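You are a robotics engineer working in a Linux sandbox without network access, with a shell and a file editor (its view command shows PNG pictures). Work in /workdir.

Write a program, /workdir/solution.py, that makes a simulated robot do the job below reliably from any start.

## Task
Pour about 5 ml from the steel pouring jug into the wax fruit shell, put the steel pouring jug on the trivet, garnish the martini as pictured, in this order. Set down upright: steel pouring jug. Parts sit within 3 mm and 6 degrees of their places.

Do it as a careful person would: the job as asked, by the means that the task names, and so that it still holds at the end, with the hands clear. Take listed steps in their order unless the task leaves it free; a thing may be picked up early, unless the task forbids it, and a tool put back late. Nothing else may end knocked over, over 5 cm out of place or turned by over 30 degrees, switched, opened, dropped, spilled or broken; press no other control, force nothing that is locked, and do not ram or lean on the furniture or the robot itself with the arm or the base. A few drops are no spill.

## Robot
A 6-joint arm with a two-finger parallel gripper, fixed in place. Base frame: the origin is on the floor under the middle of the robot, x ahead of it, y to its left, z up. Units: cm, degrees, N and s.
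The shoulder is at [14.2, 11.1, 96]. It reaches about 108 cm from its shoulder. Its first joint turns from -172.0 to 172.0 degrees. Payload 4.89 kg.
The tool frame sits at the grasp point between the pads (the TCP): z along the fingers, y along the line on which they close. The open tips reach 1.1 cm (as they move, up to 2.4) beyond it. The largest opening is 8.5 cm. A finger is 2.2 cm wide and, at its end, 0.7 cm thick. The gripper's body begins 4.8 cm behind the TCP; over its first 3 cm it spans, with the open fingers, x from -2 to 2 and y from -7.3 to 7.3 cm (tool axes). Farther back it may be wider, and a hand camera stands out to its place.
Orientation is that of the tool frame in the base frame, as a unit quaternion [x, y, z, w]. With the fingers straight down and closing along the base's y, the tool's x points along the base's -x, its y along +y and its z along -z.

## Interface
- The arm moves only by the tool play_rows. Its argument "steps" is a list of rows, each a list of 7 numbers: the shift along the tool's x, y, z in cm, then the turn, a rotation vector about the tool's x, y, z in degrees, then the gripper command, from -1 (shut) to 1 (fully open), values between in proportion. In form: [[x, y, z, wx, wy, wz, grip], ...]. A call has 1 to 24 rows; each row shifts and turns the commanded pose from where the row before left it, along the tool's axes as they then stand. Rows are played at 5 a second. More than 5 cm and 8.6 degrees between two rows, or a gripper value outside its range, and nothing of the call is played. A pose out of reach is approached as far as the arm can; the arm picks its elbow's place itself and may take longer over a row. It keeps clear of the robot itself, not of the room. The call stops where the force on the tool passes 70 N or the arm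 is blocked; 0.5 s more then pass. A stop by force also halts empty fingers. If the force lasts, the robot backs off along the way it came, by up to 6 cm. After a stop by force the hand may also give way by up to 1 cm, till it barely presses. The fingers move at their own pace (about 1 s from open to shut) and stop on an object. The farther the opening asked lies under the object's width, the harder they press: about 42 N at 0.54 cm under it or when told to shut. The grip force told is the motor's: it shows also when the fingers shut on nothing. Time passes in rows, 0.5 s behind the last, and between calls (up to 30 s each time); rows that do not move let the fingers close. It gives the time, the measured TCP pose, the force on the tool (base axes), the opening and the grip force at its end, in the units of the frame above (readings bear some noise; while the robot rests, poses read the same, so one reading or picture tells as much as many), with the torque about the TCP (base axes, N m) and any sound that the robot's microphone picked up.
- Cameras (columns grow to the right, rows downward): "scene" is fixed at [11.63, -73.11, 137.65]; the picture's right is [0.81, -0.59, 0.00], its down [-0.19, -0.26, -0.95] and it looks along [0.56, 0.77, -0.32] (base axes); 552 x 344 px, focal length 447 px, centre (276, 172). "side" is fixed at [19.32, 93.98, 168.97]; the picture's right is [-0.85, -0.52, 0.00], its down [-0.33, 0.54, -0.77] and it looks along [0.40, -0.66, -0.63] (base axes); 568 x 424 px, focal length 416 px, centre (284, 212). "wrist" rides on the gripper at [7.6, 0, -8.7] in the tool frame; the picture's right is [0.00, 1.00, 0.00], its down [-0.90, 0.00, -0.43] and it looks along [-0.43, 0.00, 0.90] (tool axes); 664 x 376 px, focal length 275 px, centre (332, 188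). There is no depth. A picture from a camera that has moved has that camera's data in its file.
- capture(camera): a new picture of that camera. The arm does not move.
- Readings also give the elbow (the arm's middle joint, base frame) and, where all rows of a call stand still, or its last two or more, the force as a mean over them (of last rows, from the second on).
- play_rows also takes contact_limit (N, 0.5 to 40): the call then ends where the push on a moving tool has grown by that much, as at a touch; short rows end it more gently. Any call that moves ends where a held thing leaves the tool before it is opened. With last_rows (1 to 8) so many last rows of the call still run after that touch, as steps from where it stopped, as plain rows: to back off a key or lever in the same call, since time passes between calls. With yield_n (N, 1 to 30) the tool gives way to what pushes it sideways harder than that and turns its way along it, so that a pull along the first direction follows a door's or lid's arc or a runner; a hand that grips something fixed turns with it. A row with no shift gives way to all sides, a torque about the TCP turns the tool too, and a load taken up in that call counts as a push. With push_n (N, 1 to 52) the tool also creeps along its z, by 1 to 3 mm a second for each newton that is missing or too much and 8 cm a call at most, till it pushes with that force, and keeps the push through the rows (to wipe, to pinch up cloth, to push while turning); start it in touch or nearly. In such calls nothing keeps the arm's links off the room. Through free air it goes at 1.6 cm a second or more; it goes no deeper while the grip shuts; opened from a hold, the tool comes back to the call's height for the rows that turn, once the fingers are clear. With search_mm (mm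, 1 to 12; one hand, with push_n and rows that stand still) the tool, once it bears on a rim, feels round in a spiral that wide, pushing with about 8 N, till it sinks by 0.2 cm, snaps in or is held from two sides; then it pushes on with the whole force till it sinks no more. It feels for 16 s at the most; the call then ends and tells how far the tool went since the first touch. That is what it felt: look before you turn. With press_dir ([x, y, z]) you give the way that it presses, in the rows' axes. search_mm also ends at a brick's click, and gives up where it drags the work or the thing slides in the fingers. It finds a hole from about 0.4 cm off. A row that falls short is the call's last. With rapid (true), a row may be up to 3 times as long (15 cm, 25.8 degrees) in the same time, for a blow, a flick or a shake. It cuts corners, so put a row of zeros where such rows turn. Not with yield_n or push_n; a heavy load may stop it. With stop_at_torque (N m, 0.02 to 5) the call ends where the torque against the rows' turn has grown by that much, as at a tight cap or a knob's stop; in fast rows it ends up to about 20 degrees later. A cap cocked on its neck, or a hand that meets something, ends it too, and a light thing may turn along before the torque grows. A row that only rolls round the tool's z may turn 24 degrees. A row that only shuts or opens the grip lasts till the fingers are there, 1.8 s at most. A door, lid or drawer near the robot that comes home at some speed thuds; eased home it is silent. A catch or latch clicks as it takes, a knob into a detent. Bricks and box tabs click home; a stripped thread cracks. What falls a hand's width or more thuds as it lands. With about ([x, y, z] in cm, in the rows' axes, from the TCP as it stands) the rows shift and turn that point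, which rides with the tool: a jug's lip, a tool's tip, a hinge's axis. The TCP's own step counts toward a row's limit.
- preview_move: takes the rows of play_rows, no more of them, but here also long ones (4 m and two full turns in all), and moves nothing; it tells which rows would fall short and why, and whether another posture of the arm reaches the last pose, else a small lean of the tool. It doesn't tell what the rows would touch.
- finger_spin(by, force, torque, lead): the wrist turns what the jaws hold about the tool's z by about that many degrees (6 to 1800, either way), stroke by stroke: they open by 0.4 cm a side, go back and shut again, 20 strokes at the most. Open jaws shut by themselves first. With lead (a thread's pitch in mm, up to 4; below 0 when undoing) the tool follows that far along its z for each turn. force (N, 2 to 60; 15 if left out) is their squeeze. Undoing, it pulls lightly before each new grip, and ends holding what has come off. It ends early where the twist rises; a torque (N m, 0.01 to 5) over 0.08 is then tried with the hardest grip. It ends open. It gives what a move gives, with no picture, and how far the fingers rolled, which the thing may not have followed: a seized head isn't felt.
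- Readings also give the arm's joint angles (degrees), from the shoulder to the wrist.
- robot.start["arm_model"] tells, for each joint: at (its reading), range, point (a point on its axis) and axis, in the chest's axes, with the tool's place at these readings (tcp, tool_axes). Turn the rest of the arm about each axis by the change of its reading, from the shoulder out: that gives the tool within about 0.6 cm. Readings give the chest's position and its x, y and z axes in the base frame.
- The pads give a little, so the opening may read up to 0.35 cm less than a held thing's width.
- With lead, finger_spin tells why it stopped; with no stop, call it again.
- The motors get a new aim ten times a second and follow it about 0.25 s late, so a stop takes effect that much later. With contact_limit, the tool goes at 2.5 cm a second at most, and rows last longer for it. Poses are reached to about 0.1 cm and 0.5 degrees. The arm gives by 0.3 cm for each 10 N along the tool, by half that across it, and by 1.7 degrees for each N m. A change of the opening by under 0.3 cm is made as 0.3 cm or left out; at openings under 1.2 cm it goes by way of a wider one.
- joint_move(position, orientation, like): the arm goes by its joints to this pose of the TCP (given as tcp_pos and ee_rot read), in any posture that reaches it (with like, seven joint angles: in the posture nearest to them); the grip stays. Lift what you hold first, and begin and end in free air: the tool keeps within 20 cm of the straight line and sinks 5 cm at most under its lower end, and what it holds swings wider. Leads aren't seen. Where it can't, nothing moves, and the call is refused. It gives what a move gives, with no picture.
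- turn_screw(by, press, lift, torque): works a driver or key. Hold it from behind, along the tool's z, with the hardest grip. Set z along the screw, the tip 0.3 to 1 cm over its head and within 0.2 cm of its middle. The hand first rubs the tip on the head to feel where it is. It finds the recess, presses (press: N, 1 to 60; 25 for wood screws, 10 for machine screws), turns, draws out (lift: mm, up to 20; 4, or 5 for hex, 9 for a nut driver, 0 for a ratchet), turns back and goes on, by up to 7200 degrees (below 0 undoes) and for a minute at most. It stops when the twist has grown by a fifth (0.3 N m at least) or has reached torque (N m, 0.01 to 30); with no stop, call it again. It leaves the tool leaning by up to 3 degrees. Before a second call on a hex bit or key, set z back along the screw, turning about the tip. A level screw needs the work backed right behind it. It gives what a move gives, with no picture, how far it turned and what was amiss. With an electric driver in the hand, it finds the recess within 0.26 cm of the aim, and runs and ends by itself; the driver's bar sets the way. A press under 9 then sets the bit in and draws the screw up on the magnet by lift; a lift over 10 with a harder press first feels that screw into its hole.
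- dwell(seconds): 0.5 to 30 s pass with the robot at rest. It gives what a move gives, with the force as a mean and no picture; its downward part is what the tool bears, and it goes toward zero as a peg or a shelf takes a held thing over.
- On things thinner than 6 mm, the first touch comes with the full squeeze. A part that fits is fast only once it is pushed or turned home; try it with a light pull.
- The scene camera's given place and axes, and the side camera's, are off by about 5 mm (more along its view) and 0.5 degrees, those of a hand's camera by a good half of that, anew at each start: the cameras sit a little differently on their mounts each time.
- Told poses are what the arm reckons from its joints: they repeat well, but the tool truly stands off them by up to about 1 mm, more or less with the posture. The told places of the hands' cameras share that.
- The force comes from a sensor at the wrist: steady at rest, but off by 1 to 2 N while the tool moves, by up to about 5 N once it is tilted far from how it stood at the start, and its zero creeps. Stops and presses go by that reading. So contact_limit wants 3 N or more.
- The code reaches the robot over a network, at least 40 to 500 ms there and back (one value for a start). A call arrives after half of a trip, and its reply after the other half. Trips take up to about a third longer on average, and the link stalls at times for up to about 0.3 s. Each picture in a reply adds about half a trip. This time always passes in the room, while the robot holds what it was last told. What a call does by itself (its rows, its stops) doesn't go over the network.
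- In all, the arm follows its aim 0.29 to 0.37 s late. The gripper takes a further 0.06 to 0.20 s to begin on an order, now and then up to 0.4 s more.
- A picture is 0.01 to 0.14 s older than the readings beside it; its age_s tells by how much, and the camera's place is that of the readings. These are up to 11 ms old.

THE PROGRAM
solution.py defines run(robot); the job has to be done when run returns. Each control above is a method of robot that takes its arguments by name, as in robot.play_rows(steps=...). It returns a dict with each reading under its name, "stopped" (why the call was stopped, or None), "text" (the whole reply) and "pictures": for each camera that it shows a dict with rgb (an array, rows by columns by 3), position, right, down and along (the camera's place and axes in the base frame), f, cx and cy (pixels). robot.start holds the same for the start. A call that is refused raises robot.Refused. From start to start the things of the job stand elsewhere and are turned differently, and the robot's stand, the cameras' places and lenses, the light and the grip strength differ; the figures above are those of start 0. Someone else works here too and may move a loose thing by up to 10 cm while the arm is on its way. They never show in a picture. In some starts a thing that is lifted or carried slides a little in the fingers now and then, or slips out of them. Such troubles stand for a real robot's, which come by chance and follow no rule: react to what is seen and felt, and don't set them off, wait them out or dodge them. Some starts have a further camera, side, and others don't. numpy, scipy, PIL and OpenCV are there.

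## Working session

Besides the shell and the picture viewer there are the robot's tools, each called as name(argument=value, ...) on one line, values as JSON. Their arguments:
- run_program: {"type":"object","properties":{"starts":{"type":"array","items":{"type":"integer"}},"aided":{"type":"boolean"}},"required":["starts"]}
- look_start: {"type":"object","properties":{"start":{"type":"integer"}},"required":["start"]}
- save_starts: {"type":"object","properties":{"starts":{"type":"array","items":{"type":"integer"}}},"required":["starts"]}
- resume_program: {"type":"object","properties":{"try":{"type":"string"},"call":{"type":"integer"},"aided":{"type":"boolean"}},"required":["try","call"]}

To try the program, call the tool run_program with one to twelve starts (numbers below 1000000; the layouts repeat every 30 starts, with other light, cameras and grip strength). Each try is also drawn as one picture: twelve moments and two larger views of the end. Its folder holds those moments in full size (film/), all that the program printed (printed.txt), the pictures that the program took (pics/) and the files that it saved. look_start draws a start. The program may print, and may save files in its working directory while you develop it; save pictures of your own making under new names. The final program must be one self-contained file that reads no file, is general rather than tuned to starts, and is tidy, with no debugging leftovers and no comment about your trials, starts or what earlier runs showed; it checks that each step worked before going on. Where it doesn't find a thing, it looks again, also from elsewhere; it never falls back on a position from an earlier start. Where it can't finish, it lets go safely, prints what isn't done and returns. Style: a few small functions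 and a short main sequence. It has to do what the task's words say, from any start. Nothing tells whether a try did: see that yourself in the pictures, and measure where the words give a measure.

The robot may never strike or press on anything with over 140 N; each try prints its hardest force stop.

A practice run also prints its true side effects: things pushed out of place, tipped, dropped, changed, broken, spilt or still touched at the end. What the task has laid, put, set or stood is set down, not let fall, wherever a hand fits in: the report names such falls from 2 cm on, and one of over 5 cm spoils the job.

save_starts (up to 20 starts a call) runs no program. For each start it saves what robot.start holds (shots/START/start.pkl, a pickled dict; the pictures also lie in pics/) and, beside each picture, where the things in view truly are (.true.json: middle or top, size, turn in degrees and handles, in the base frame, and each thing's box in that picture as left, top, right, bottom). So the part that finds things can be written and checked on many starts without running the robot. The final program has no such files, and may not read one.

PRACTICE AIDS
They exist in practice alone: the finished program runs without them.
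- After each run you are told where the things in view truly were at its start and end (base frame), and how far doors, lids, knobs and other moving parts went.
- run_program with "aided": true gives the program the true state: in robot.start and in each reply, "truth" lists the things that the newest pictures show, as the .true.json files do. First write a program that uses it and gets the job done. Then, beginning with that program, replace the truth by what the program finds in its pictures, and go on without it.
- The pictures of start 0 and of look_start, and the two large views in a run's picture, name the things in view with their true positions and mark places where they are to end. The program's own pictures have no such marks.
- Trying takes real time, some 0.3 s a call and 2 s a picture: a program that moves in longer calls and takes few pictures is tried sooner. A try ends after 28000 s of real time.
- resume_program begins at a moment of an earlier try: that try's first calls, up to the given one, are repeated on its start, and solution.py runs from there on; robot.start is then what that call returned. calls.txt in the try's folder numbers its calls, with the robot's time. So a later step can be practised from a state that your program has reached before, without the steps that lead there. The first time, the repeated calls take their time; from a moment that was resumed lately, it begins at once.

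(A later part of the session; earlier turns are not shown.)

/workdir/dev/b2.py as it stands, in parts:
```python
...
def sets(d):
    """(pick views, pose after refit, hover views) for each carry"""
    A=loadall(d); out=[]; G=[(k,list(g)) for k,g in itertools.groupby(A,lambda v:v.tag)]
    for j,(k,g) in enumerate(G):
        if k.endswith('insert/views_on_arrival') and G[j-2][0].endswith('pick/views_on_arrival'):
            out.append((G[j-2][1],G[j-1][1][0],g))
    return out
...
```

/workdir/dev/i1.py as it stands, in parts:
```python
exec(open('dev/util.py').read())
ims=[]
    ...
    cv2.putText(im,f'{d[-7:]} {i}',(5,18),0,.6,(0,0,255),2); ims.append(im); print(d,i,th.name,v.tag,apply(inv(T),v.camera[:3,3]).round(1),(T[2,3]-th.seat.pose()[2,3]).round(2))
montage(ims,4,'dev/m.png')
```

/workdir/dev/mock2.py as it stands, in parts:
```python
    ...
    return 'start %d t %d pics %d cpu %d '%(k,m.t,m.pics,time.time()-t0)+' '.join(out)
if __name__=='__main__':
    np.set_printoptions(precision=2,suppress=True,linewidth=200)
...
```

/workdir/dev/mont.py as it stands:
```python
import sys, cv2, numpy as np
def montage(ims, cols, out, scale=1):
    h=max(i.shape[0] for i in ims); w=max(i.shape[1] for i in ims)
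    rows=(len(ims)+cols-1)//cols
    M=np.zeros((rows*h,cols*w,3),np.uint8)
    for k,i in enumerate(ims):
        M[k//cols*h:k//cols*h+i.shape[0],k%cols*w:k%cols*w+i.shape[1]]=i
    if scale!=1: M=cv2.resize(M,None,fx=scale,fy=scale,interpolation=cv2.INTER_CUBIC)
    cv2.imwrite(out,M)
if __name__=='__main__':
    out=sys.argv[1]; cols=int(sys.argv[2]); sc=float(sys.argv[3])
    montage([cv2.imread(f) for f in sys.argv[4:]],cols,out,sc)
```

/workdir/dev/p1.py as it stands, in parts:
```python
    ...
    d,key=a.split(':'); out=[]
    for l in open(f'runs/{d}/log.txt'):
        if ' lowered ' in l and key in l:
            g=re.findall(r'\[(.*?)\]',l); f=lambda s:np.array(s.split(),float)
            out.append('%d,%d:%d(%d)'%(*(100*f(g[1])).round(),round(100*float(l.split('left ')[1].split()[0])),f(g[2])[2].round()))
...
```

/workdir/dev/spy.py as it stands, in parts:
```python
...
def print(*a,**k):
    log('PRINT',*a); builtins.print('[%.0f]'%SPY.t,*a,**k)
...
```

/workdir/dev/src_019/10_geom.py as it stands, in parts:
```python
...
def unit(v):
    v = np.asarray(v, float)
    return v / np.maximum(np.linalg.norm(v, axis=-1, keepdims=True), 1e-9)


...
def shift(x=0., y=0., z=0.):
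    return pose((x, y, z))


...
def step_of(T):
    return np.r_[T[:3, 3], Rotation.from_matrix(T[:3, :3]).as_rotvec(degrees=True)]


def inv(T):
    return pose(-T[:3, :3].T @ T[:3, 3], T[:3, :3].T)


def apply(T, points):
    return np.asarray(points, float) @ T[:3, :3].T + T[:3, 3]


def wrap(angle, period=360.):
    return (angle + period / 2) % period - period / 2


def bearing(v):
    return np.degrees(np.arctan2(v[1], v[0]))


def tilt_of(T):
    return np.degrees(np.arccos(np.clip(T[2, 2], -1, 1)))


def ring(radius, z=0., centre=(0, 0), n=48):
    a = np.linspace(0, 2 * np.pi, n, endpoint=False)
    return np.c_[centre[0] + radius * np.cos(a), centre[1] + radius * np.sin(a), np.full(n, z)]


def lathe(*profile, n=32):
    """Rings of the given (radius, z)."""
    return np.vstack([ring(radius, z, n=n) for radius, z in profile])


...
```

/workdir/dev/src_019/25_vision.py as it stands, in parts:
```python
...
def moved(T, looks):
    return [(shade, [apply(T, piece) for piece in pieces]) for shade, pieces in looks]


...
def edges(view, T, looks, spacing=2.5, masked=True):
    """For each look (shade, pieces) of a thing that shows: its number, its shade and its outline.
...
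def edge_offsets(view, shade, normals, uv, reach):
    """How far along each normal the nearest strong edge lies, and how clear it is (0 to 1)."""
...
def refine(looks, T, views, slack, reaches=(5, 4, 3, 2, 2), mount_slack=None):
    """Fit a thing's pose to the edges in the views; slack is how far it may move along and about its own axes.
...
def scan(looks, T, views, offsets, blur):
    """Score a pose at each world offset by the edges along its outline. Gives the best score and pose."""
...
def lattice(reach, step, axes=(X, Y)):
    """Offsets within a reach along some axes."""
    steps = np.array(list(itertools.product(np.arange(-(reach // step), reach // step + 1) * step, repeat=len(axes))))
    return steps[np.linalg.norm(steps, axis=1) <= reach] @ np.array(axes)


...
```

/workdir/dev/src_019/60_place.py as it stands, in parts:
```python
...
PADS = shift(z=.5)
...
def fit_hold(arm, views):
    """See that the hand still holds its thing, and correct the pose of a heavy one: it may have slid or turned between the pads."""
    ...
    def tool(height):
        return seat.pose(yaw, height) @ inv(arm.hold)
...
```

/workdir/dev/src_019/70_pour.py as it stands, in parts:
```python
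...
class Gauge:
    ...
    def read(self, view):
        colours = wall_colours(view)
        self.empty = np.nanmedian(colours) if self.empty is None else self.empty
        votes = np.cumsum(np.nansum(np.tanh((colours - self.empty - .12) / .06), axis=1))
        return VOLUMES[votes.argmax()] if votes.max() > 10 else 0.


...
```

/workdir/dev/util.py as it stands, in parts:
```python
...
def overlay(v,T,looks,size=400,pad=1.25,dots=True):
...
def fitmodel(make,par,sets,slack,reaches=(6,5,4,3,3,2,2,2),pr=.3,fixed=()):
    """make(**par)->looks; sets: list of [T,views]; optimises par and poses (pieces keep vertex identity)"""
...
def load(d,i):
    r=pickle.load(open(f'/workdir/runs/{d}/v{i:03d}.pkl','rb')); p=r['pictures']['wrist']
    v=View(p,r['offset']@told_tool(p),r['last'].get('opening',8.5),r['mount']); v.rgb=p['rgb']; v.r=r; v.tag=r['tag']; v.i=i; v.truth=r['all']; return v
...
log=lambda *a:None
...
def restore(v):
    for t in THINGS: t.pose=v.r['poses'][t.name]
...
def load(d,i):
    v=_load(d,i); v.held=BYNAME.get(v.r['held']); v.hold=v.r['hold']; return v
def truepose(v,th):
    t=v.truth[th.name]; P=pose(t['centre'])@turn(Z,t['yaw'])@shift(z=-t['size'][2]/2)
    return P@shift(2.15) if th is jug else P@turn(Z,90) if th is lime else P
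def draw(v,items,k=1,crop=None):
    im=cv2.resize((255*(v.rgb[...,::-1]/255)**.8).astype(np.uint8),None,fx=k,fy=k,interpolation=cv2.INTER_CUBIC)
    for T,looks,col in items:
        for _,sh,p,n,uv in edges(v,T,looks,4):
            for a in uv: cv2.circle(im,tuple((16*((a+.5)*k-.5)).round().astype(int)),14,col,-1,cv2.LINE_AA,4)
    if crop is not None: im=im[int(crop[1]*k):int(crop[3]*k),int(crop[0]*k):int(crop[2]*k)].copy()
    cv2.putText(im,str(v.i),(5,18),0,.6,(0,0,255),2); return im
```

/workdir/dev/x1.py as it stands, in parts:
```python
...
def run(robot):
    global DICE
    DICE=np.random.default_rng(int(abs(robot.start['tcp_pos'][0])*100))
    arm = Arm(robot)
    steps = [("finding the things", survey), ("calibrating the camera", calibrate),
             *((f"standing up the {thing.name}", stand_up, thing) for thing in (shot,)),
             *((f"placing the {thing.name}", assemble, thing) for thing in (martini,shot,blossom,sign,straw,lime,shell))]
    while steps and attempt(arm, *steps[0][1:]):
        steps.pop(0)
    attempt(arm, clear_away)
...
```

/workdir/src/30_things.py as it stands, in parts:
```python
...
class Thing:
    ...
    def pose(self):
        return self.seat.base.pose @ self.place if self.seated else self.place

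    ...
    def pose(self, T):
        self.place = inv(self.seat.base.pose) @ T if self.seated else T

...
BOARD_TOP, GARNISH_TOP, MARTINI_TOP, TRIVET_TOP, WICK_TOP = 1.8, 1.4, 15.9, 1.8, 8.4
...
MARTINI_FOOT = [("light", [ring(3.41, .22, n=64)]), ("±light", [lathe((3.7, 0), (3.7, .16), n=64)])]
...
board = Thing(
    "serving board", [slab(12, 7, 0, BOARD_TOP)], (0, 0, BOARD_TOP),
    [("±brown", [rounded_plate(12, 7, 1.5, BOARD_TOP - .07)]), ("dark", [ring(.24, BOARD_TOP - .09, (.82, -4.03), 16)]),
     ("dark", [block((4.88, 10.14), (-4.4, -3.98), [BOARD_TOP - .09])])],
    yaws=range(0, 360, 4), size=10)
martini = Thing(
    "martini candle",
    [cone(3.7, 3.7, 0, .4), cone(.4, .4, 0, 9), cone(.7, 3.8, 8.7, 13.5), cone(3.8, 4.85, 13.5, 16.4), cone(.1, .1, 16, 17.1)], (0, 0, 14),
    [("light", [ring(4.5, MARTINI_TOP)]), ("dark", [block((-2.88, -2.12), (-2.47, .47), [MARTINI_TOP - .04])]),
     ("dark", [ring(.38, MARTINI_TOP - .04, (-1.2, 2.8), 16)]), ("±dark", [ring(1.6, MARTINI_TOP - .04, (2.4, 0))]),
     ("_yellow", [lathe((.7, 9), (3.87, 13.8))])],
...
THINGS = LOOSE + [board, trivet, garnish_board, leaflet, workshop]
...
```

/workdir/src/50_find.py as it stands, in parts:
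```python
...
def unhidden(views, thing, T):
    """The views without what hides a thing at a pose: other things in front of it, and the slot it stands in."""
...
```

```bash
cd /workdir && cat > dev/j1.py <<'E'
exec(open('dev/util.py').read())
np.set_printoptions(precision=2,suppress=True)
import re
def cases(run):
    for d in sorted(glob.glob(f'runs/{run}_start*')):
        seen={}
        for l in open(d+'/log.txt'):
            w=l.split()
            if w[3]=='lowered': seen.setdefault(int(w[1][1:]),[]).append(l)
        for i,ls in seen.items():
            V=[load(d[5:],k) for k in range(i-2,i+1)]; V=[v for v in V if 'insert/views_on' in v.tag]; th=V[-1].held
            if th is jug or 'stand_up' in V[-1].tag: continue
            yield d[5:],i,th,V,load(d[5:],i+1),ls
def fmt(s): return re.sub(r'\b0\.','.',re.sub(' +',' ',s)).replace('[ ','[')
if __name__=='__main__':
  rows=[]
  for d,i,th,V,n,ls in cases('019'):
    if len(ls)>11 or th in(shell,): continue
    restore(n); base=th.seat.base; B0=base.pose
    for v in V: v.hold=n.hold
    U=list(unhidden(V,base,B0)); looks=base.looks
    s1,B1=refine(looks,B0,U,[.2,.2,.2,0,0,0]); s2,B2=refine(looks,B0,U,[.2,.2,.2,0,0,1])
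    P=n.tool@n.hold; ax=unit(n.tool[:2,1]); F=np.array([[ax[1],-ax[0],0],[*ax,0],[0,0,1]])
    e=lambda B:F@((B@th.seat.mouth@shift(z=-th.seat.depth))-P)[:3,3]
    rows.append((THINGS.index(th),f'{d[9:]:3} {th.name.split()[-2][:5]} n{len(ls)} {e(B0)} | {s1:.2f} {e(B1)} | {e(B2)} {step_of(inv(B0)@B2)[5]:.1f}'))
  for _,s in sorted(rows,key=lambda r:r[0]): print(fmt(s))
E
python dev/j1.py
```

```text
0 marti n1 [.04 .03 -.12] | .84 [-.04 .04 -.09] | [-.04 .05 -.08] .1
13 marti n3 [-. .16 -.74] | .36 [-.03 .16 -.73] | [-.06 .19 -.71] .0
14 marti n3 [.05 -.16 -.19] | .60 [.02 -.14 -.16] | [.02 -.14 -.15] .0
14 marti n2 [-.07 -.16 -.08] | .54 [-.16 -.13 -.06] | [-.16 -.13 -.06] -.0
15 marti n7 [-.1 -.08 -.21] | .54 [-.26 -.04 -.14] | [-.18 . -.16] .4
17 marti n1 [.03 -.11 -.07] | .41 [.08 -.09 -.14] | [.04 -.13 -.11] .3
17 marti n11 [-.08 .23 -.15] | .57 [-.13 .22 -.14] | [-.14 .22 -.14] -.0
2 marti n8 [.24 .25 -.16] | .55 [.12 .23 -.1 ] | [.11 .23 -.1 ] -.2
26 marti n2 [.06 -.14 -.09] | .73 [.07 -.14 -.11] | [.06 -.15 -.1 ] .1
5 marti n8 [-.26 -.15 -.05] | .54 [-.2 -.11 -.09] | [-.2 -.11 -.09] -.0
9 marti n8 [.15 -.26 -.12] | .68 [.14 -.26 -.13] | [.15 -.28 -.12] .3
9 marti n2 [-.08 .13 -.1 ] | .53 [-.14 .12 -.08] | [-.13 .12 -.09] .1
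9 marti n3 [-. .09 -.16] | .71 [-.05 .13 -.12] | [-.06 .13 -.12] .1
0 glass n7 [.11 -.01 -.03] | .73 [.09 -.03 -.01] | [.12 . -.04] .2
13 glass n5 [.11 -.11 -.13] | .57 [.11 -.09 -.18] | [.12 -.09 -.18] .0
14 glass n1 [.03 -.07 .2 ] | .60 [.04 -.06 .2 ] | [.06 -.06 .21] -.1
17 glass n1 [.04 .06 -.03] | .69 [.06 .08 -.08] | [.07 .09 -.08] .2
2 glass n1 [-. -. -.02] | .75 [-.01 -. . ] | [-.01 . . ] -.1
26 glass n1 [.04 -.06 -.04] | .63 [.04 -.07 -.06] | [.03 -.08 -.06] .1
5 glass n1 [-.04 -.01 .28] | .60 [.04 .08 .24] | [.04 .08 .24] -.0
9 glass n7 [.09 .09 -.04] | .69 [.09 .07 -.01] | [.09 .07 -.01] .1
0 cream n1 [.03 .04 -.18] | .61 [-.05 .07 .12] | [-.05 .07 .12] -.0
13 cream n1 [.05 . -.13] | .42 [.07 .05 .15] | [.07 .05 .15] .0
14 cream n1 [-.06 .06 -.07] | .54 [-.12 .06 .26] | [-.11 .05 .25] .1
15 cream n1 [.02 .01 -.14] | .65 [-.06 .05 .11] | [-.06 .05 .12] .0
17 cream n1 [.05 .02 -.1 ] | .49 [.02 .02 .13] | [.01 .01 .14] .0
2 cream n1 [.01 . -.1 ] | .55 [-.01 -. .07] | [-.01 -. .06] .0
26 cream n1 [.04 -.06 -.11] | .66 [.01 -.09 .03] | [.01 -.09 .03] .0
5 cream n1 [-.05 -.09 -.08] | .49 [-.04 -.1 -.04] | [-.05 -.09 -.03] -.1
9 cream n1 [.01 . -.11] | .56 [-.01 .01 .05] | [-.01 .01 .04] -.0
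0 jasmi n1 [.05 -.03 -.05] | .72 [.06 -.03 -.06] | [.03 -.04 -.06] .2
14 jasmi n1 [-.03 .07 -.09] | .72 [-.13 .08 -.04] | [-.13 .08 -.04] .0
15 jasmi n1 [.07 -.02 -.34] | .71 [.04 -.01 -.31] | [.01 -. -.3 ] .2
2 jasmi n1 [.05 .01 .03] | .83 [.02 .04 .06] | [.02 .03 .06] .0
26 jasmi n3 [-.05 -. -.1 ] | .86 [-.08 .01 -.06] | [-.08 .01 -.06] -.0
5 jasmi n8 [-.11 .1 .14] | .64 [-.09 .08 .11] | [-.11 .08 .1 ] .1
9 jasmi n7 [-.01 .09 -.02] | .73 [-.11 .07 .06] | [-.1 .08 .06] .2
0 name n1 [.08 -. -.01] | .48 [-.02 .01 .12] | [-.03 .04 .13] .2
14 name n5 [.09 .02 -.81] | .49 [.06 .02 -.65] | [.03 -.02 -.67] -.3
15 name n1 [.03 .02 -.01] | .68 [.03 .02 . ] | [.05 .03 .01] .1
5 name n1 [-.07 -.04 .03] | .64 [-.06 -.05 .02] | [-.06 -.05 .02] .2
9 name n7 [-.08 -. -.02] | .53 [-.12 -.02 .09] | [-.14 -.03 .09] -.2
0 wax n1 [.08 -.03 -.04] | .78 [.07 -.03 .02] | [.1 -.04 .01] -.6
14 wax n5 [-.01 .18 -.02] | .72 [-.01 .18 -.03] | [-.01 .18 -.03] .0
15 wax n1 [.13 -. -.04] | .74 [.13 -. -.04] | [.13 -. -.04] .0
9 wax n1 [.14 -.03 -. ] | .77 [.14 -.02 . ] | [.15 -.02 . ] -.2
0 lime n1 [-.02 -. . ] | .76 [-.01 -.01 -.03] | [.01 -. -.03] -.3
14 lime n1 [-.02 .02 -.04] | .77 [-.03 .02 -.01] | [-.07 . -.03] 1.0
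```

```bash
cd /workdir && cat > dev/j2.py <<'E'
exec(open('dev/j1.py').read().split("if __name__")[0])
rows=[];ims=[]
for d,i,th,V,n,ls in cases('019'):
    if th not in (blossom,straw): continue
    restore(n); S=th.seat.pose(); fail=len(ls)>30
    P=n.tool@n.hold; ax=unit(n.tool[:2,1]); F=np.array([[ax[1],-ax[0],0],[*ax,0],[0,0,1]])
    dz=S[2,3]+fail*th.seat.depth-P[2,3]; hold=inv(n.tool)@shift(z=dz)@P
    v=V[-1]; h=apply(inv(hold),PADS[:3,3])[2]
    looks=moved(shift(z=-h),th.looks[:2] if th is blossom else th.looks)
    s,T=refine(looks,v.tool@hold@shift(z=h),[v],[.03,.03,0,10,10,0],(12,8,5,3,2,2))
    h2=inv(v.tool)@T@shift(z=-h)
    if fail:
        off={'17':(.10,.19),'2':(.09,-.17),'13':(0,0)}[d[9:]]; last=np.array(re.findall(r'\[(.*?)\]',ls[-1])[1].split(),float); tool=shift(*(off-last))@n.tool
    else: tool=n.tool
    e=lambda H:(F@(S-tool@H)[:3,3])[:2]
    rows.append((THINGS.index(th),f'{d[9:]:3} {th.name.split()[-2][:5]} n{len(ls)} {e(hold)} | {s:.2f} {e(h2)} swing {step_of(inv(hold)@h2)[3:5]} cam {apply(inv(v.tool@hold),v.camera[:3,3])}'))
    ims.append(overlay(v,T,looks,300))
for _,s in sorted(rows,key=lambda r:r[0]): print(fmt(s))
montage(ims,5,'dev/m.png')
E
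python dev/j2.py
```

```text
0 jasmi n1 [.05 -.03] | .49 [.23 -. ] swing [.34 2.79] cam [-11.16 3.02 8.43]
13 jasmi n35 [.02 .02] | .34 [.08 -.7 ] swing [-3.42 9.57] cam [2.84 -10.71 7.85]
14 jasmi n1 [-.03 .07] | .46 [-.56 -.08] swing [.27 -7.78] cam [-12.79 3.44 2.11]
15 jasmi n1 [.07 -.02] | .33 [-.51 -.05] swing [2.09 -6.44] cam [-12. -3.43 9.18]
17 jasmi n35 [-.13 .11] | .61 [-.11 .08] swing [-.47 .39] cam [3.05 -11.66 8.5 ]
2 jasmi n35 [-.05 .16] | .58 [.2 .11] swing [-1.18 3.41] cam [-10.47 -6.11 8.47]
2 jasmi n1 [.05 .01] | .56 [-.1 . ] swing [.1 -1.65] cam [-12.07 -.05 8.53]
26 jasmi n3 [-.05 -. ] | .53 [.02 -. ] swing [.38 1.41] cam [-11.13 2.7 8.76]
5 jasmi n8 [-.11 .1 ] | .46 [.02 .1 ] swing [-.33 1.79] cam [-11.27 -2.96 8.45]
9 jasmi n7 [-.01 .09] | .44 [-.01 -.05] swing [1.98 -.56] cam [-11.8 3.43 5.28]
0 wax n1 [.08 -.03] | .49 [-.02 -.02] swing [-.74 -.14] cam [-2.64 9.97 12.5 ]
14 wax n5 [-.01 .18] | .21 [.01 .19] swing [.27 .01] cam [2.85 10.58 13.28]
15 wax n1 [.13 -. ] | .46 [-.02 -. ] swing [.97 .59] cam [5.68 -9.44 12.96]
9 wax n1 [.14 -.03] | .19 [-.11 .04] swing [-2.03 -.58] cam [-4.91 9.01 12.52]
```

View /workdir/dev/m.png

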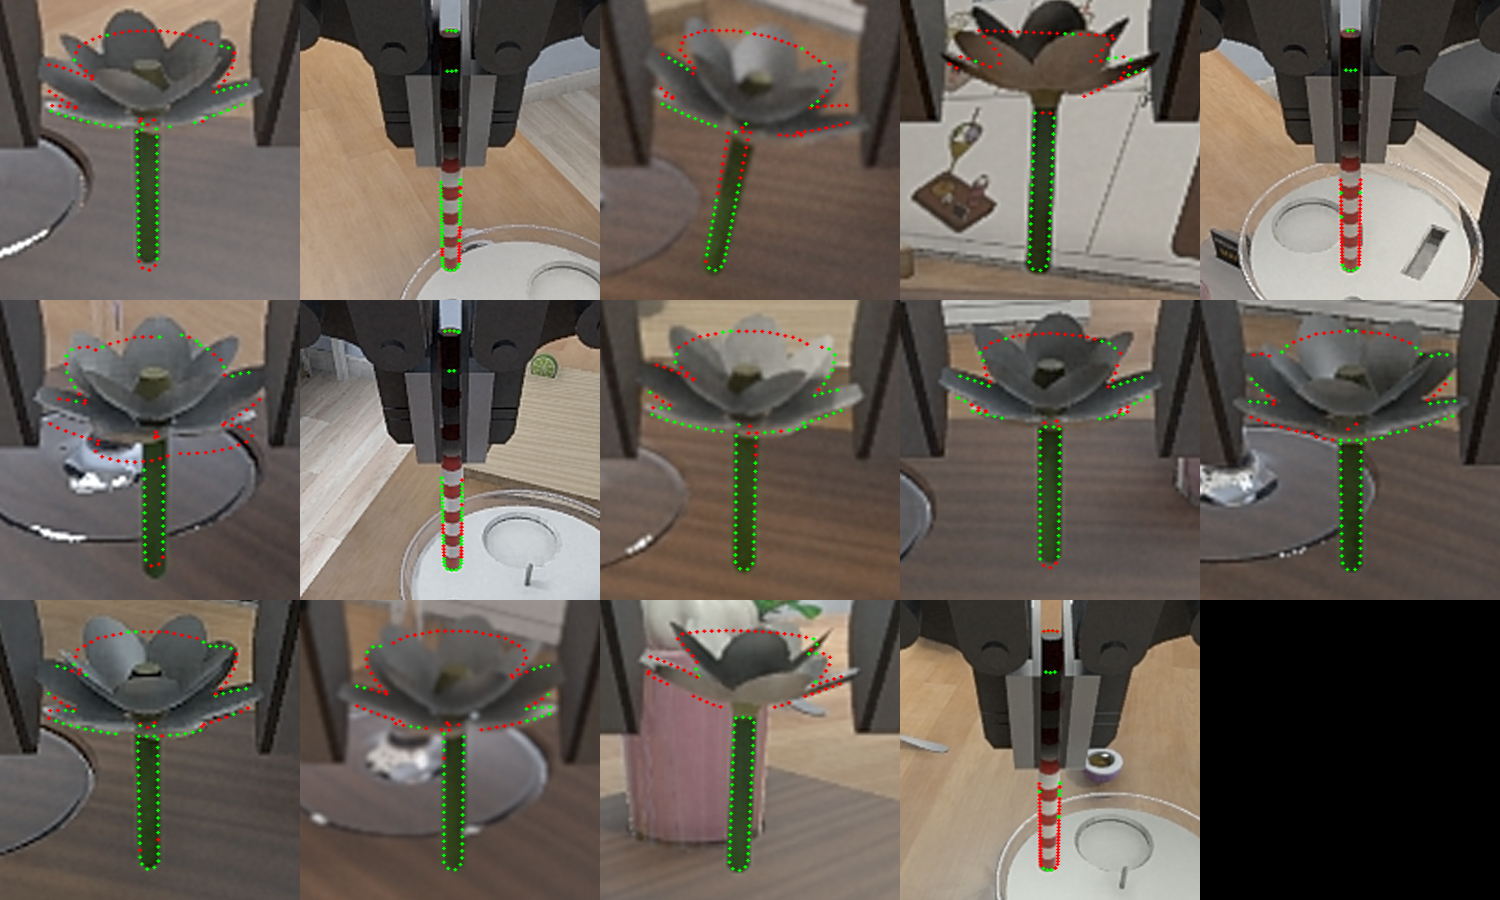

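```bash
cd /workdir && grep -h "plan martini" runs/019_start{9,17}/log.txt | cut -c1-120; cat > dev/j3.py <<'E'
exec(open('dev/util.py').read())
ims=[]
for d,i in [a.split(':') for a in sys.argv[1:]]:
    v=load(d if 'start' in d else '019_start'+d,int(i)); restore(v); th=v.held; it=[]
    if th: it=[(v.tool@v.hold,th.held_looks+th.side_looks,(0,255,0))]
    it.append((board.pose,board.looks,(0,255,255)))
    ims.append(draw(v,it)); print(d,i,v.tag)
montage(ims,2,'dev/m.png')
E
grep -h "hold martini" runs/019_start9/log.txt | head -2; python dev/j3.py 7:94 27:80 1:78 1:80 9:$(grep -h "hold martini" runs/019_start9/log.txt | head -1 | awk '{print substr($2,2)}') 1:79
```

```text
 304 v73 c155 plan martini candle 4.91 [  0.72   0.42  -6.34  17.78 -66.36  26.36] [0.76 0.  ]
 405 v83 c206 plan martini candle 1.03 [  -0.56   -0.56   -6.42  -71.38  -29.56 -118.79] [0.76 0.  ]
 461 v94 c238 plan martini candle 0.27 [  -0.76   -0.2    -6.42  -85.89  -11.31 -142.95] [0.76 0.  ]
 338 v77 c170 plan martini candle 4.19 [  0.68   0.4   -6.42  16.22 -60.52  26.99] [0.76 0.  ]
 405 v87 c200 plan martini candle 1.34 [  -0.68   -0.4    -6.42  -78.76  -21.1  -131.07] [0.76 0.  ]
 325 v76 c165 hold martini candle 0.70 [ 0.08 -0.02  0.01  0.04  0.91 -0.07]
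 346 v79 c174 hold martini candle 0.51 [ 0.02  0.01 -0.   -0.11  0.26  0.27]
7 94 assemble/pick
27 80 assemble/pick
1 78 assemble/insert/views_on_arrival
1 80 assemble/insert/views_on_arrival
9 76 assemble/pick
1 79 assemble/insert/views_on_arrival
```

View /workdir/dev/m.png

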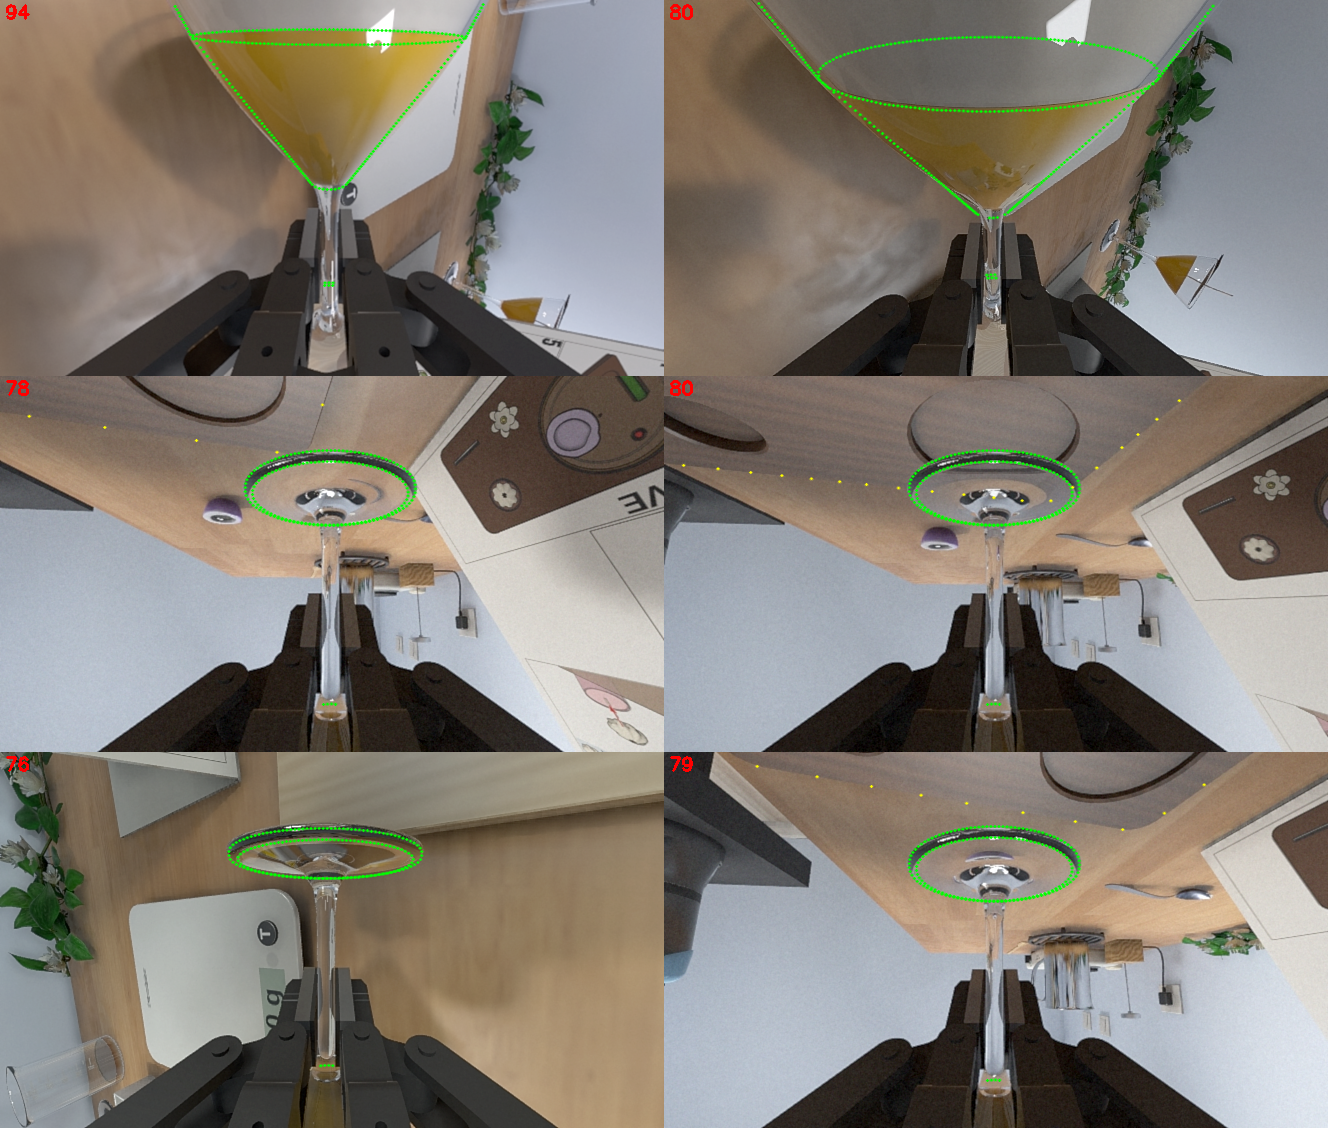

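```bash
cd /workdir && cat > dev/j4.py <<'E'
exec(open('dev/j1.py').read().split("if __name__")[0])
HL=[("grey", [lathe((3.87, 13.8), (4.6, MARTINI_TOP - .1))]),("_yellow", [lathe((.7, 9), (3.87, 13.8))]),*MARTINI_FOOT]
martini.held_looks=HL
class A: 
    held=martini
    def grips(s): return True
log=lambda *a:print(fmt(' '.join('%.2f'%x if isinstance(x,float) else str(x) for x in a[2:])),end=' ; ')
for d,i in ('7',94),('7',102),('27',80),('27',88),('9',76),('1',77),('13',100):
    v=load('019_start'+d,i); a=A(); a.hold=v.hold
    try: fit_hold(a,[v])
    except Trouble as e: print('FAIL',end='')
    print(d)
for d in sorted(glob.glob('runs/019_start*')+glob.glob('runs/020_start*')):
    d=d[5:]; I=[int(l.split()[1][1:]) for l in open(f'runs/{d}/log.txt') if ' refit martini' in l]
    for i in I[:1]:
        V=[load(d,k) for k in range(i-2,i+1)]; V=[v for v in V if 'pick/views_on' in v.tag]
        if not V: continue
        restore(V[-1])
        if tilt_of(martini.pose)>15: continue
        P=truepose(V[-1],martini); U=list(unhidden(V,martini,martini.pose)); out=f'{d[1:3]}_{d[9:]} {(martini.pose-P)[:2,3]}'
        for L in martini.side_looks,HL:
            g=scan(L,martini.pose,U,lattice(.46,.15),2)[1]; s,T=refine(L,g,U,[.2,.2,0,0,0,0]); out+=f' | {s:.2f} {(T-P)[:2,3]}'
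        print(fmt(out))
E
python dev/j4.py
```

```text
.20 [.01 -. .01 . 1.55 -.09] .29 [.3 -.04 .06 .01 5.56 -.5 ] ; FAIL7
.19 [-.01 -. -. . .78 -.07] .32 [.3 -.05 .07 .01 5.62 -.52] ; FAIL7
.30 [.04 -.02 -.03 -.03 -.11 -.23] .44 [.42 -. .19 -.02 3.77 -.16] ; 27
.34 [.06 -.01 -.03 -.02 .11 -.16] .46 [.41 -. .3 -.03 3.94 -.16] ; 27
.69 [.08 -.02 .01 .04 .91 -.07] ; 9
.66 [-.06 -. -.04 -.04 -.98 .07] ; 1
.58 [-.09 . -. -.09 -.46 .16] ; 13
19_0 [.02 -.02] | .39 [-.33 -.1 ] | .44 [.18 -.11]
19_1 [-.11 -.05] | .33 [-.02 -.08] | .31 [-.03 .06]
19_13 [-.03 .11] | .24 [-.06 .24] | .24 [.33 .17]
19_14 [-.04 .09] | .26 [.21 .45] | .42 [.31 .19]
19_15 [-.1 .11] | .30 [-.23 .02] | .39 [.2 .04]
19_2 [-.08 .03] | .25 [.02 .05] | .44 [.02 .03]
19_26 [.01 -.03] | .43 [.03 -.03] | .49 [.09 .06]
19_5 [-.03 -.02] | .30 [-.12 -.04] | .49 [.34 .09]
20_0 [-. .] | .38 [-.31 -.12] | .48 [.02 -.08]
20_13 [-.05 .09] | .23 [-.04 .21] | .25 [.32 .17]
20_15 [-.05 .1 ] | .32 [-.2 .01] | .39 [.14 .11]
20_2 [-.07 .01] | .26 [-.42 .13] | .43 [.17 -.06]
20_26 [.03 -.02] | .42 [.02 -.02] | .43 [.13 .09]
20_5 [-.04 .02] | .30 [.56 .18] | .48 [.29 .1 ]
```

```bash
cd /workdir && cat > dev/j5.py <<'E'
exec(open('dev/j1.py').read().split("if __name__")[0])
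L0=board.looks
def sets(pred):
  out=[]
  for d in sorted(glob.glob('runs/019_start*')+glob.glob('runs/020_start*')):
    d=d[5:]
    for l in open(f'runs/{d}/log.txt'):
        if 'refit serving' in l or 'inspect serving' in l:
            i=int(l.split()[1][1:]); V=[load(d,k) for k in range(i-2,i+1)]; V=[v for v in V if v.tag==V[-1].tag]
            if pred(V[-1]) and 'serving board' in V[-1].truth:
                restore(V[-1]); P=truepose(V[-1],board); B=board.pose if board.pose is not None else P
                if abs(wrap(bearing(B[:,0])-bearing(P[:,0])))>3: continue
                P=pose(P[:3,3],P[:3,:3]); out.append((d,P,B,list(unhidden(V,board,B)))); break
  return out
S1=sets(lambda v:v.held is martini and 'insert' in v.tag); S2=sets(lambda v:v.held is shot and 'assemble/insert' in v.tag);S3=sets(lambda v:v.held is None and 'assemble' in v.tag)
for name,extra in [('none',[]),*[((r,z),[("dark",[ring(r,z,(-6,1),64)])]) for r,z in((3.95,1.8),(3.87,1.72),(3.8,1.65))]]:
    for S in S1,S2,S3:
        E=[]
        for d,P,B,U in S:
            s,T=refine(L0+extra,B,U,[.2,.2,0,0,0,0]); ax=unit(U[-1].tool[:2,1]); F=np.array([[ax[1],-ax[0]],ax]); E.append([s,*(F@(T-P)[:2,3])])
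        E=np.array(E); print(name,len(E),'support',np.sort(E[:,0])[:4],'mean',E[:,1:].mean(0),'sd',E[:,1:].std(0))
E
python dev/j5.py
```

```text
none 15 support [0.2  0.39 0.41 0.49] mean [ 0.   -0.01] sd [0.06 0.08]
none 9 support [0.56 0.59 0.61 0.63] mean [0.01 0.03] sd [0.06 0.06]
none 15 support [0.11 0.35 0.39 0.43] mean [ 0.06 -0.02] sd [0.16 0.18]
(3.95, 1.8) 15 support [0.34 0.36 0.36 0.38] mean [-0.12 -0.04] sd [0.14 0.09]
(3.95, 1.8) 9 support [0.42 0.46 0.5  0.51] mean [0.02 0.03] sd [0.05 0.06]
(3.95, 1.8) 15 support [0.12 0.34 0.4  0.46] mean [ 0.07 -0.02] sd [0.16 0.18]
(3.87, 1.72) 15 support [0.4  0.45 0.46 0.47] mean [-0.13 -0.02] sd [0.13 0.1 ]
(3.87, 1.72) 9 support [0.47 0.51 0.52 0.52] mean [0.02 0.03] sd [0.05 0.06]
(3.87, 1.72) 15 support [0.12 0.35 0.47 0.48] mean [ 0.07 -0.02] sd [0.16 0.18]
(3.8, 1.65) 15 support [0.38 0.5  0.53 0.53] mean [-0.07 -0.04] sd [0.11 0.11]
(3.8, 1.65) 9 support [0.54 0.54 0.57 0.57] mean [0.02 0.03] sd [0.05 0.05]
(3.8, 1.65) 15 support [0.11 0.35 0.46 0.46] mean [ 0.07 -0.02] sd [0.15 0.18]
```

```bash
cd /workdir && cat > dev/j6.py <<'E'
exec(open('dev/j1.py').read().split("if __name__")[0])
HL=[("grey", [lathe((3.87, 13.8), (4.6, MARTINI_TOP - .1))]),("_yellow", [lathe((.7, 9), (3.87, 13.8))]),*MARTINI_FOOT]
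def full(v,T,looks):
    im=(255*(v.rgb[...,::-1]/255)**.8).astype(np.uint8).copy()
    for _,sh,p,n,uv in edges(v,T,looks,5):
        o,cl=edge_offsets(v,sh,n,uv,2)
        for a,b,g in zip(uv,o,cl): cv2.circle(im,tuple(a.round().astype(int)),1,(0,255,0) if g>.4 and abs(b)<1.2 else (0,0,255),-1)
    return im
ims=[]
v=load('019_start7',94); ims.append(full(v,v.tool@v.hold,HL))
for d in '019_start13',:
    i=[int(l.split()[1][1:]) for l in open(f'runs/{d}/log.txt') if ' refit martini' in l][0]
    for k in range(i-2,i+1):
        v=load(d,k); restore(v); ims.append(full(v,martini.pose,HL))
montage(ims,2,'dev/m.png')
E
python dev/j6.py
```

```text
(no output)
```

View /workdir/dev/m.png

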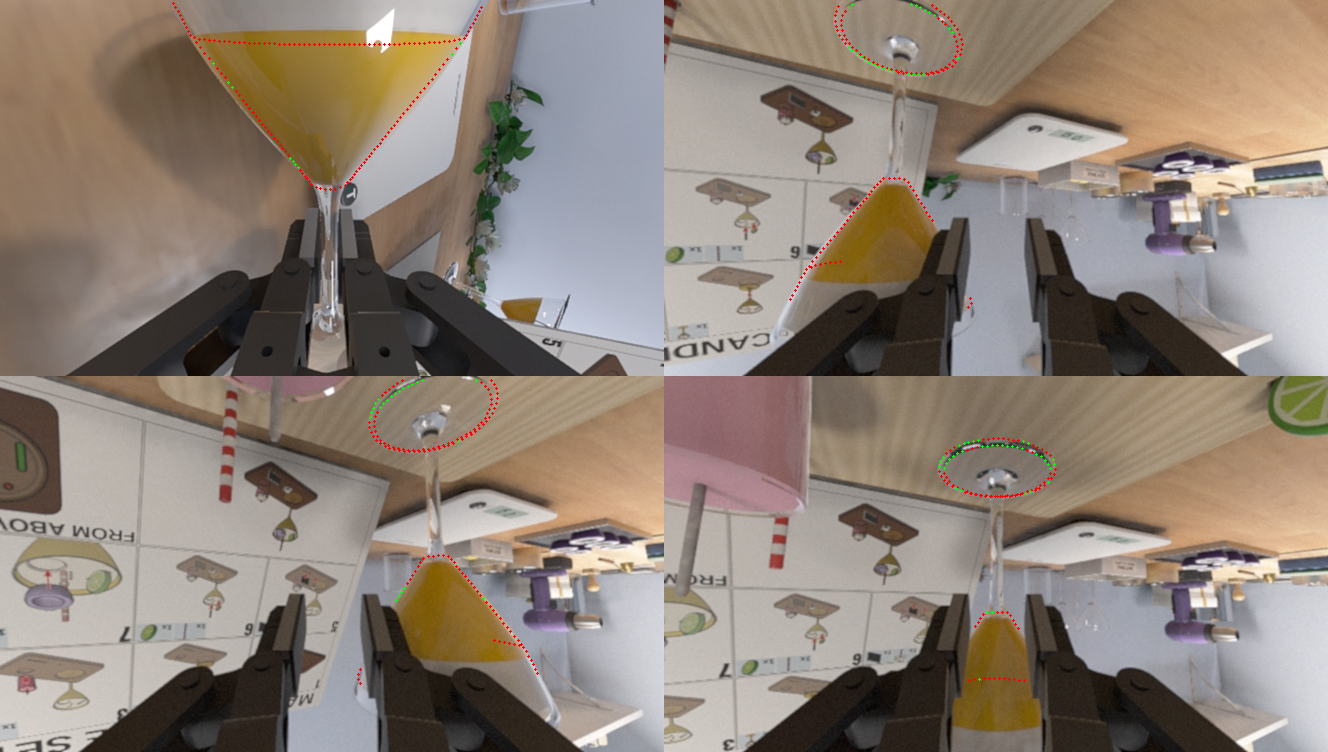

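```bash
cd /workdir && cat > dev/j7.py <<'E'
exec(open('dev/j1.py').read().split("if __name__")[0])
S=[];Lying=[]
for d in sorted(glob.glob('runs/019_start*')):
    d=d[5:]
    for l in open(f'runs/{d}/log.txt'):
        if ' refit martini' in l or ' inspect martini' in l:
            i=int(l.split()[1][1:]); V=[load(d,k) for k in range(i-2,i+1)]; V=[v for v in V if v.tag==V[-1].tag]
            restore(load(d,i+1) if os.path.exists(f'runs/{d}/v{i+1:03d}.pkl') and 'inspect' in l else V[-1]); P=martini.pose
            if P is None: continue
            if tilt_of(P)>15: Lying.append([P,list(unhidden(V,martini,P))])
            elif 'pick/views' in V[-1].tag: S.append([P,list(unhidden(V,martini,P))])
mk=lambda r0,z0,r1,z1,r2,z2:[("yellow", [lathe((r0, z0), (r1, z1))]), ("_grey", [lathe((r1, z1), (r2, z2))])]
par=dict(r0=.6,z0=9,r1=3.75,z1=13.8,r2=4.6,z2=15.8)
import io
def quiet(*a,**k):
    b=io.StringIO()
    with contextlib.redirect_stdout(b): p=fitmodel(*a,**k)
    print(b.getvalue().split('\n')[0]); return p
quiet(mk,par,S,[.01,.01,.01,0,0,0],fixed=('z0','z2'))
quiet(mk,par,Lying[:14],[.3,.3,.3,3,3,0],fixed=('z0','z2'))
pickle.dump((S,Lying),open('dev/mart.pkl','wb')) if 0 else None
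for name,L in [('old',martini.side_looks),('new',mk(.55,9,3.77,13.85,4.7,15.8)),('one',[("±yellow",[lathe((.55,9),(3.77,13.85),(4.7,15.8))])]),('cone',[("yellow",[lathe((.55,9),(3.77,13.85))])])]:
    for T in S,Lying[:14]:
        out=[];null=[]
        for P,U in T:
            ly=tilt_of(P)>15; sl=[.2,.2,.16,2.4,2.4,0] if ly else [.2,.2,0,0,0,0]
            f=lambda P:refine(L,scan(L,P,U,lattice(.46,.15),2)[1],U,sl)
            s,Q=f(P); out.append([s,*(Q-P)[:2,3]]); null.append(max(f(shift(*o)@P)[0] for o in ((2,0),(0,-2),(-4,3))))
        out=np.array(out); print(name,np.sort(out[:,0])[:5],np.median(out[:,0]).round(2),'rms',np.sqrt((out[:,1:]**2).mean(0)),'null',np.sort(null)[-3:])
E
python dev/j7.py
```

```text
{'r0': 0.589, 'z0': 9.0, 'r1': 3.929, 'z1': 13.972, 'r2': 4.761, 'z2': 15.8} support 0.40
{'r0': 0.515, 'z0': 9.0, 'r1': 3.883, 'z1': 13.902, 'r2': 4.633, 'z2': 15.8} support 0.58
old [0.22 0.23 0.25 0.26 0.27] 0.3 rms [0.14 0.18] null [0.26 0.27 0.33]
old [0.31 0.44 0.46 0.52 0.53] 0.54 rms [0.08 0.13] null [0.26 0.31 0.38]
new [0.23 0.26 0.31 0.32 0.34] 0.37 rms [0.16 0.15] null [0.24 0.29 0.29]
new [0.37 0.38 0.4  0.44 0.44] 0.49 rms [0.11 0.12] null [0.22 0.25 0.38]
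one [0.3  0.32 0.35 0.35 0.38] 0.38 rms [0.19 0.14] null [0.31 0.32 0.35]
one [0.35 0.39 0.43 0.44 0.47] 0.55 rms [0.07 0.16] null [0.26 0.26 0.39]
cone [0.27 0.35 0.37 0.41 0.42] 0.46 rms [0.17 0.2 ] null [0.3  0.3  0.32]
cone [0.39 0.46 0.47 0.48 0.5 ] 0.52 rms [0.08 0.07] null [0.23 0.29 0.33]
```

```bash
cd /workdir && python - <<'E'
s=open('dev/j7.py').read()
s=s[:s.index("quiet(mk,par,S")]+'''
C=("yellow",[lathe((.55,9),(3.9,13.95))]); G=("_grey",[lathe((3.9,13.95),(4.7,15.8))])
for name,L in [('two',[C,G]),('cone',[C]),('conefoot',[C,MARTINI_FOOT[0]])]:
    for T in S,Lying[:14]:
        out=[];null=[]
        for P,U in T:
            ly=tilt_of(P)>15; sl=[.2,.2,.16,2.4,2.4,0] if ly else [.2,.2,0,0,0,0]
            f=lambda P:refine(L,scan(L,P,U,lattice(.46,.15),2)[1],U,sl)
            s,Q=f(P); out.append([s,*(Q-P)[:2,3]]); null.append(max(f(shift(*o)@P)[0] for o in ((3,0),(0,-3),(-4,3),(-2,-2))))
        out=np.array(out); print(name,np.sort(out[:,0])[:5],np.median(out[:,0]).round(2),'rms',np.sqrt((out[:,1:]**2).mean(0)),'null',np.sort(null)[-4:])
class A: 
    held=martini
    def grips(s): return True
log=lambda *a:print(fmt(' '.join('%.2f'%x if isinstance(x,float) else str(x) for x in a[2:])),end=' ; ')
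for HL in [C,*MARTINI_FOOT],[C,G,*MARTINI_FOOT]:
  martini.held_looks=HL
  for d,i in ('7',94),('7',102),('27',80),('27',88),('9',76),('1',77),('13',100):
    v=load('019_start'+d,i); a=A(); a.hold=v.hold
    try: fit_hold(a,[v])
    except Trouble as e: print('FAIL',end='')
    print(d)
'''
open('dev/j8.py','w').write(s)
E
python dev/j8.py
```

```text
two [0.33 0.36 0.39 0.4  0.42] 0.44 rms [0.1  0.07] null [0.18 0.19 0.22 0.26]
two [0.36 0.41 0.46 0.55 0.57] 0.62 rms [0.22 0.12] null [0.14 0.16 0.16 0.18]
cone [0.33 0.4  0.44 0.44 0.45] 0.49 rms [0.12 0.13] null [0.2  0.22 0.24 0.27]
cone [0.35 0.43 0.49 0.53 0.56] 0.63 rms [0.19 0.14] null [0.17 0.2  0.2  0.2 ]
conefoot [0.31 0.32 0.39 0.41 0.42] 0.44 rms [0.11 0.13] null [0.17 0.19 0.19 0.25]
conefoot [0.31 0.4  0.45 0.49 0.5 ] 0.53 rms [0.21 0.22] null [0.17 0.17 0.21 0.24]
.09 [-. -.01 . .01 1.64 -.09] .53 [-.06 -.03 .36 -. 6.15 -.14] ; 7
.07 [-.02 -.01 -.01 . .93 -.08] .52 [-.08 -.03 .46 .01 6.79 -.14] ; 7
.05 [. . -. .01 .32 .02] .16 [.6 -.01 .1 -.04 8.21 -.17] ; FAIL27
.09 [.01 -.01 .01 -.01 1.37 -.1 ] .16 [.8 -.02 -.2 -.05 8.23 -.22] ; FAIL27
.69 [.08 -.02 .01 .04 .91 -.07] ; 9
.66 [-.06 -. -.04 -.04 -.98 .07] ; 1
.59 [-.09 . . -.08 -.47 .15] ; 13
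.14 [-. -.01 .01 .01 1.49 -.07] .46 [-.16 . -.02 -. .16 -.13] ; 7
.10 [-.01 -.01 -.01 .01 .86 -.1 ] .45 [-.2 -. -.01 -. -.47 -.14] ; 7
.15 [-.01 -.01 -. -.02 .6 -.12] .24 [-.4 -.01 .7 -.03 1.93 -.16] ; FAIL27
.16 [-.01 -.01 -. -.02 .21 -.12] .24 [-.4 -.01 .8 -.03 2.04 -.16] ; FAIL27
.69 [.08 -.02 .01 .04 .91 -.07] ; 9
.66 [-.06 -. -.04 -.04 -.98 .07] ; 1
.59 [-.09 . . -.08 -.47 .15] ; 13
```

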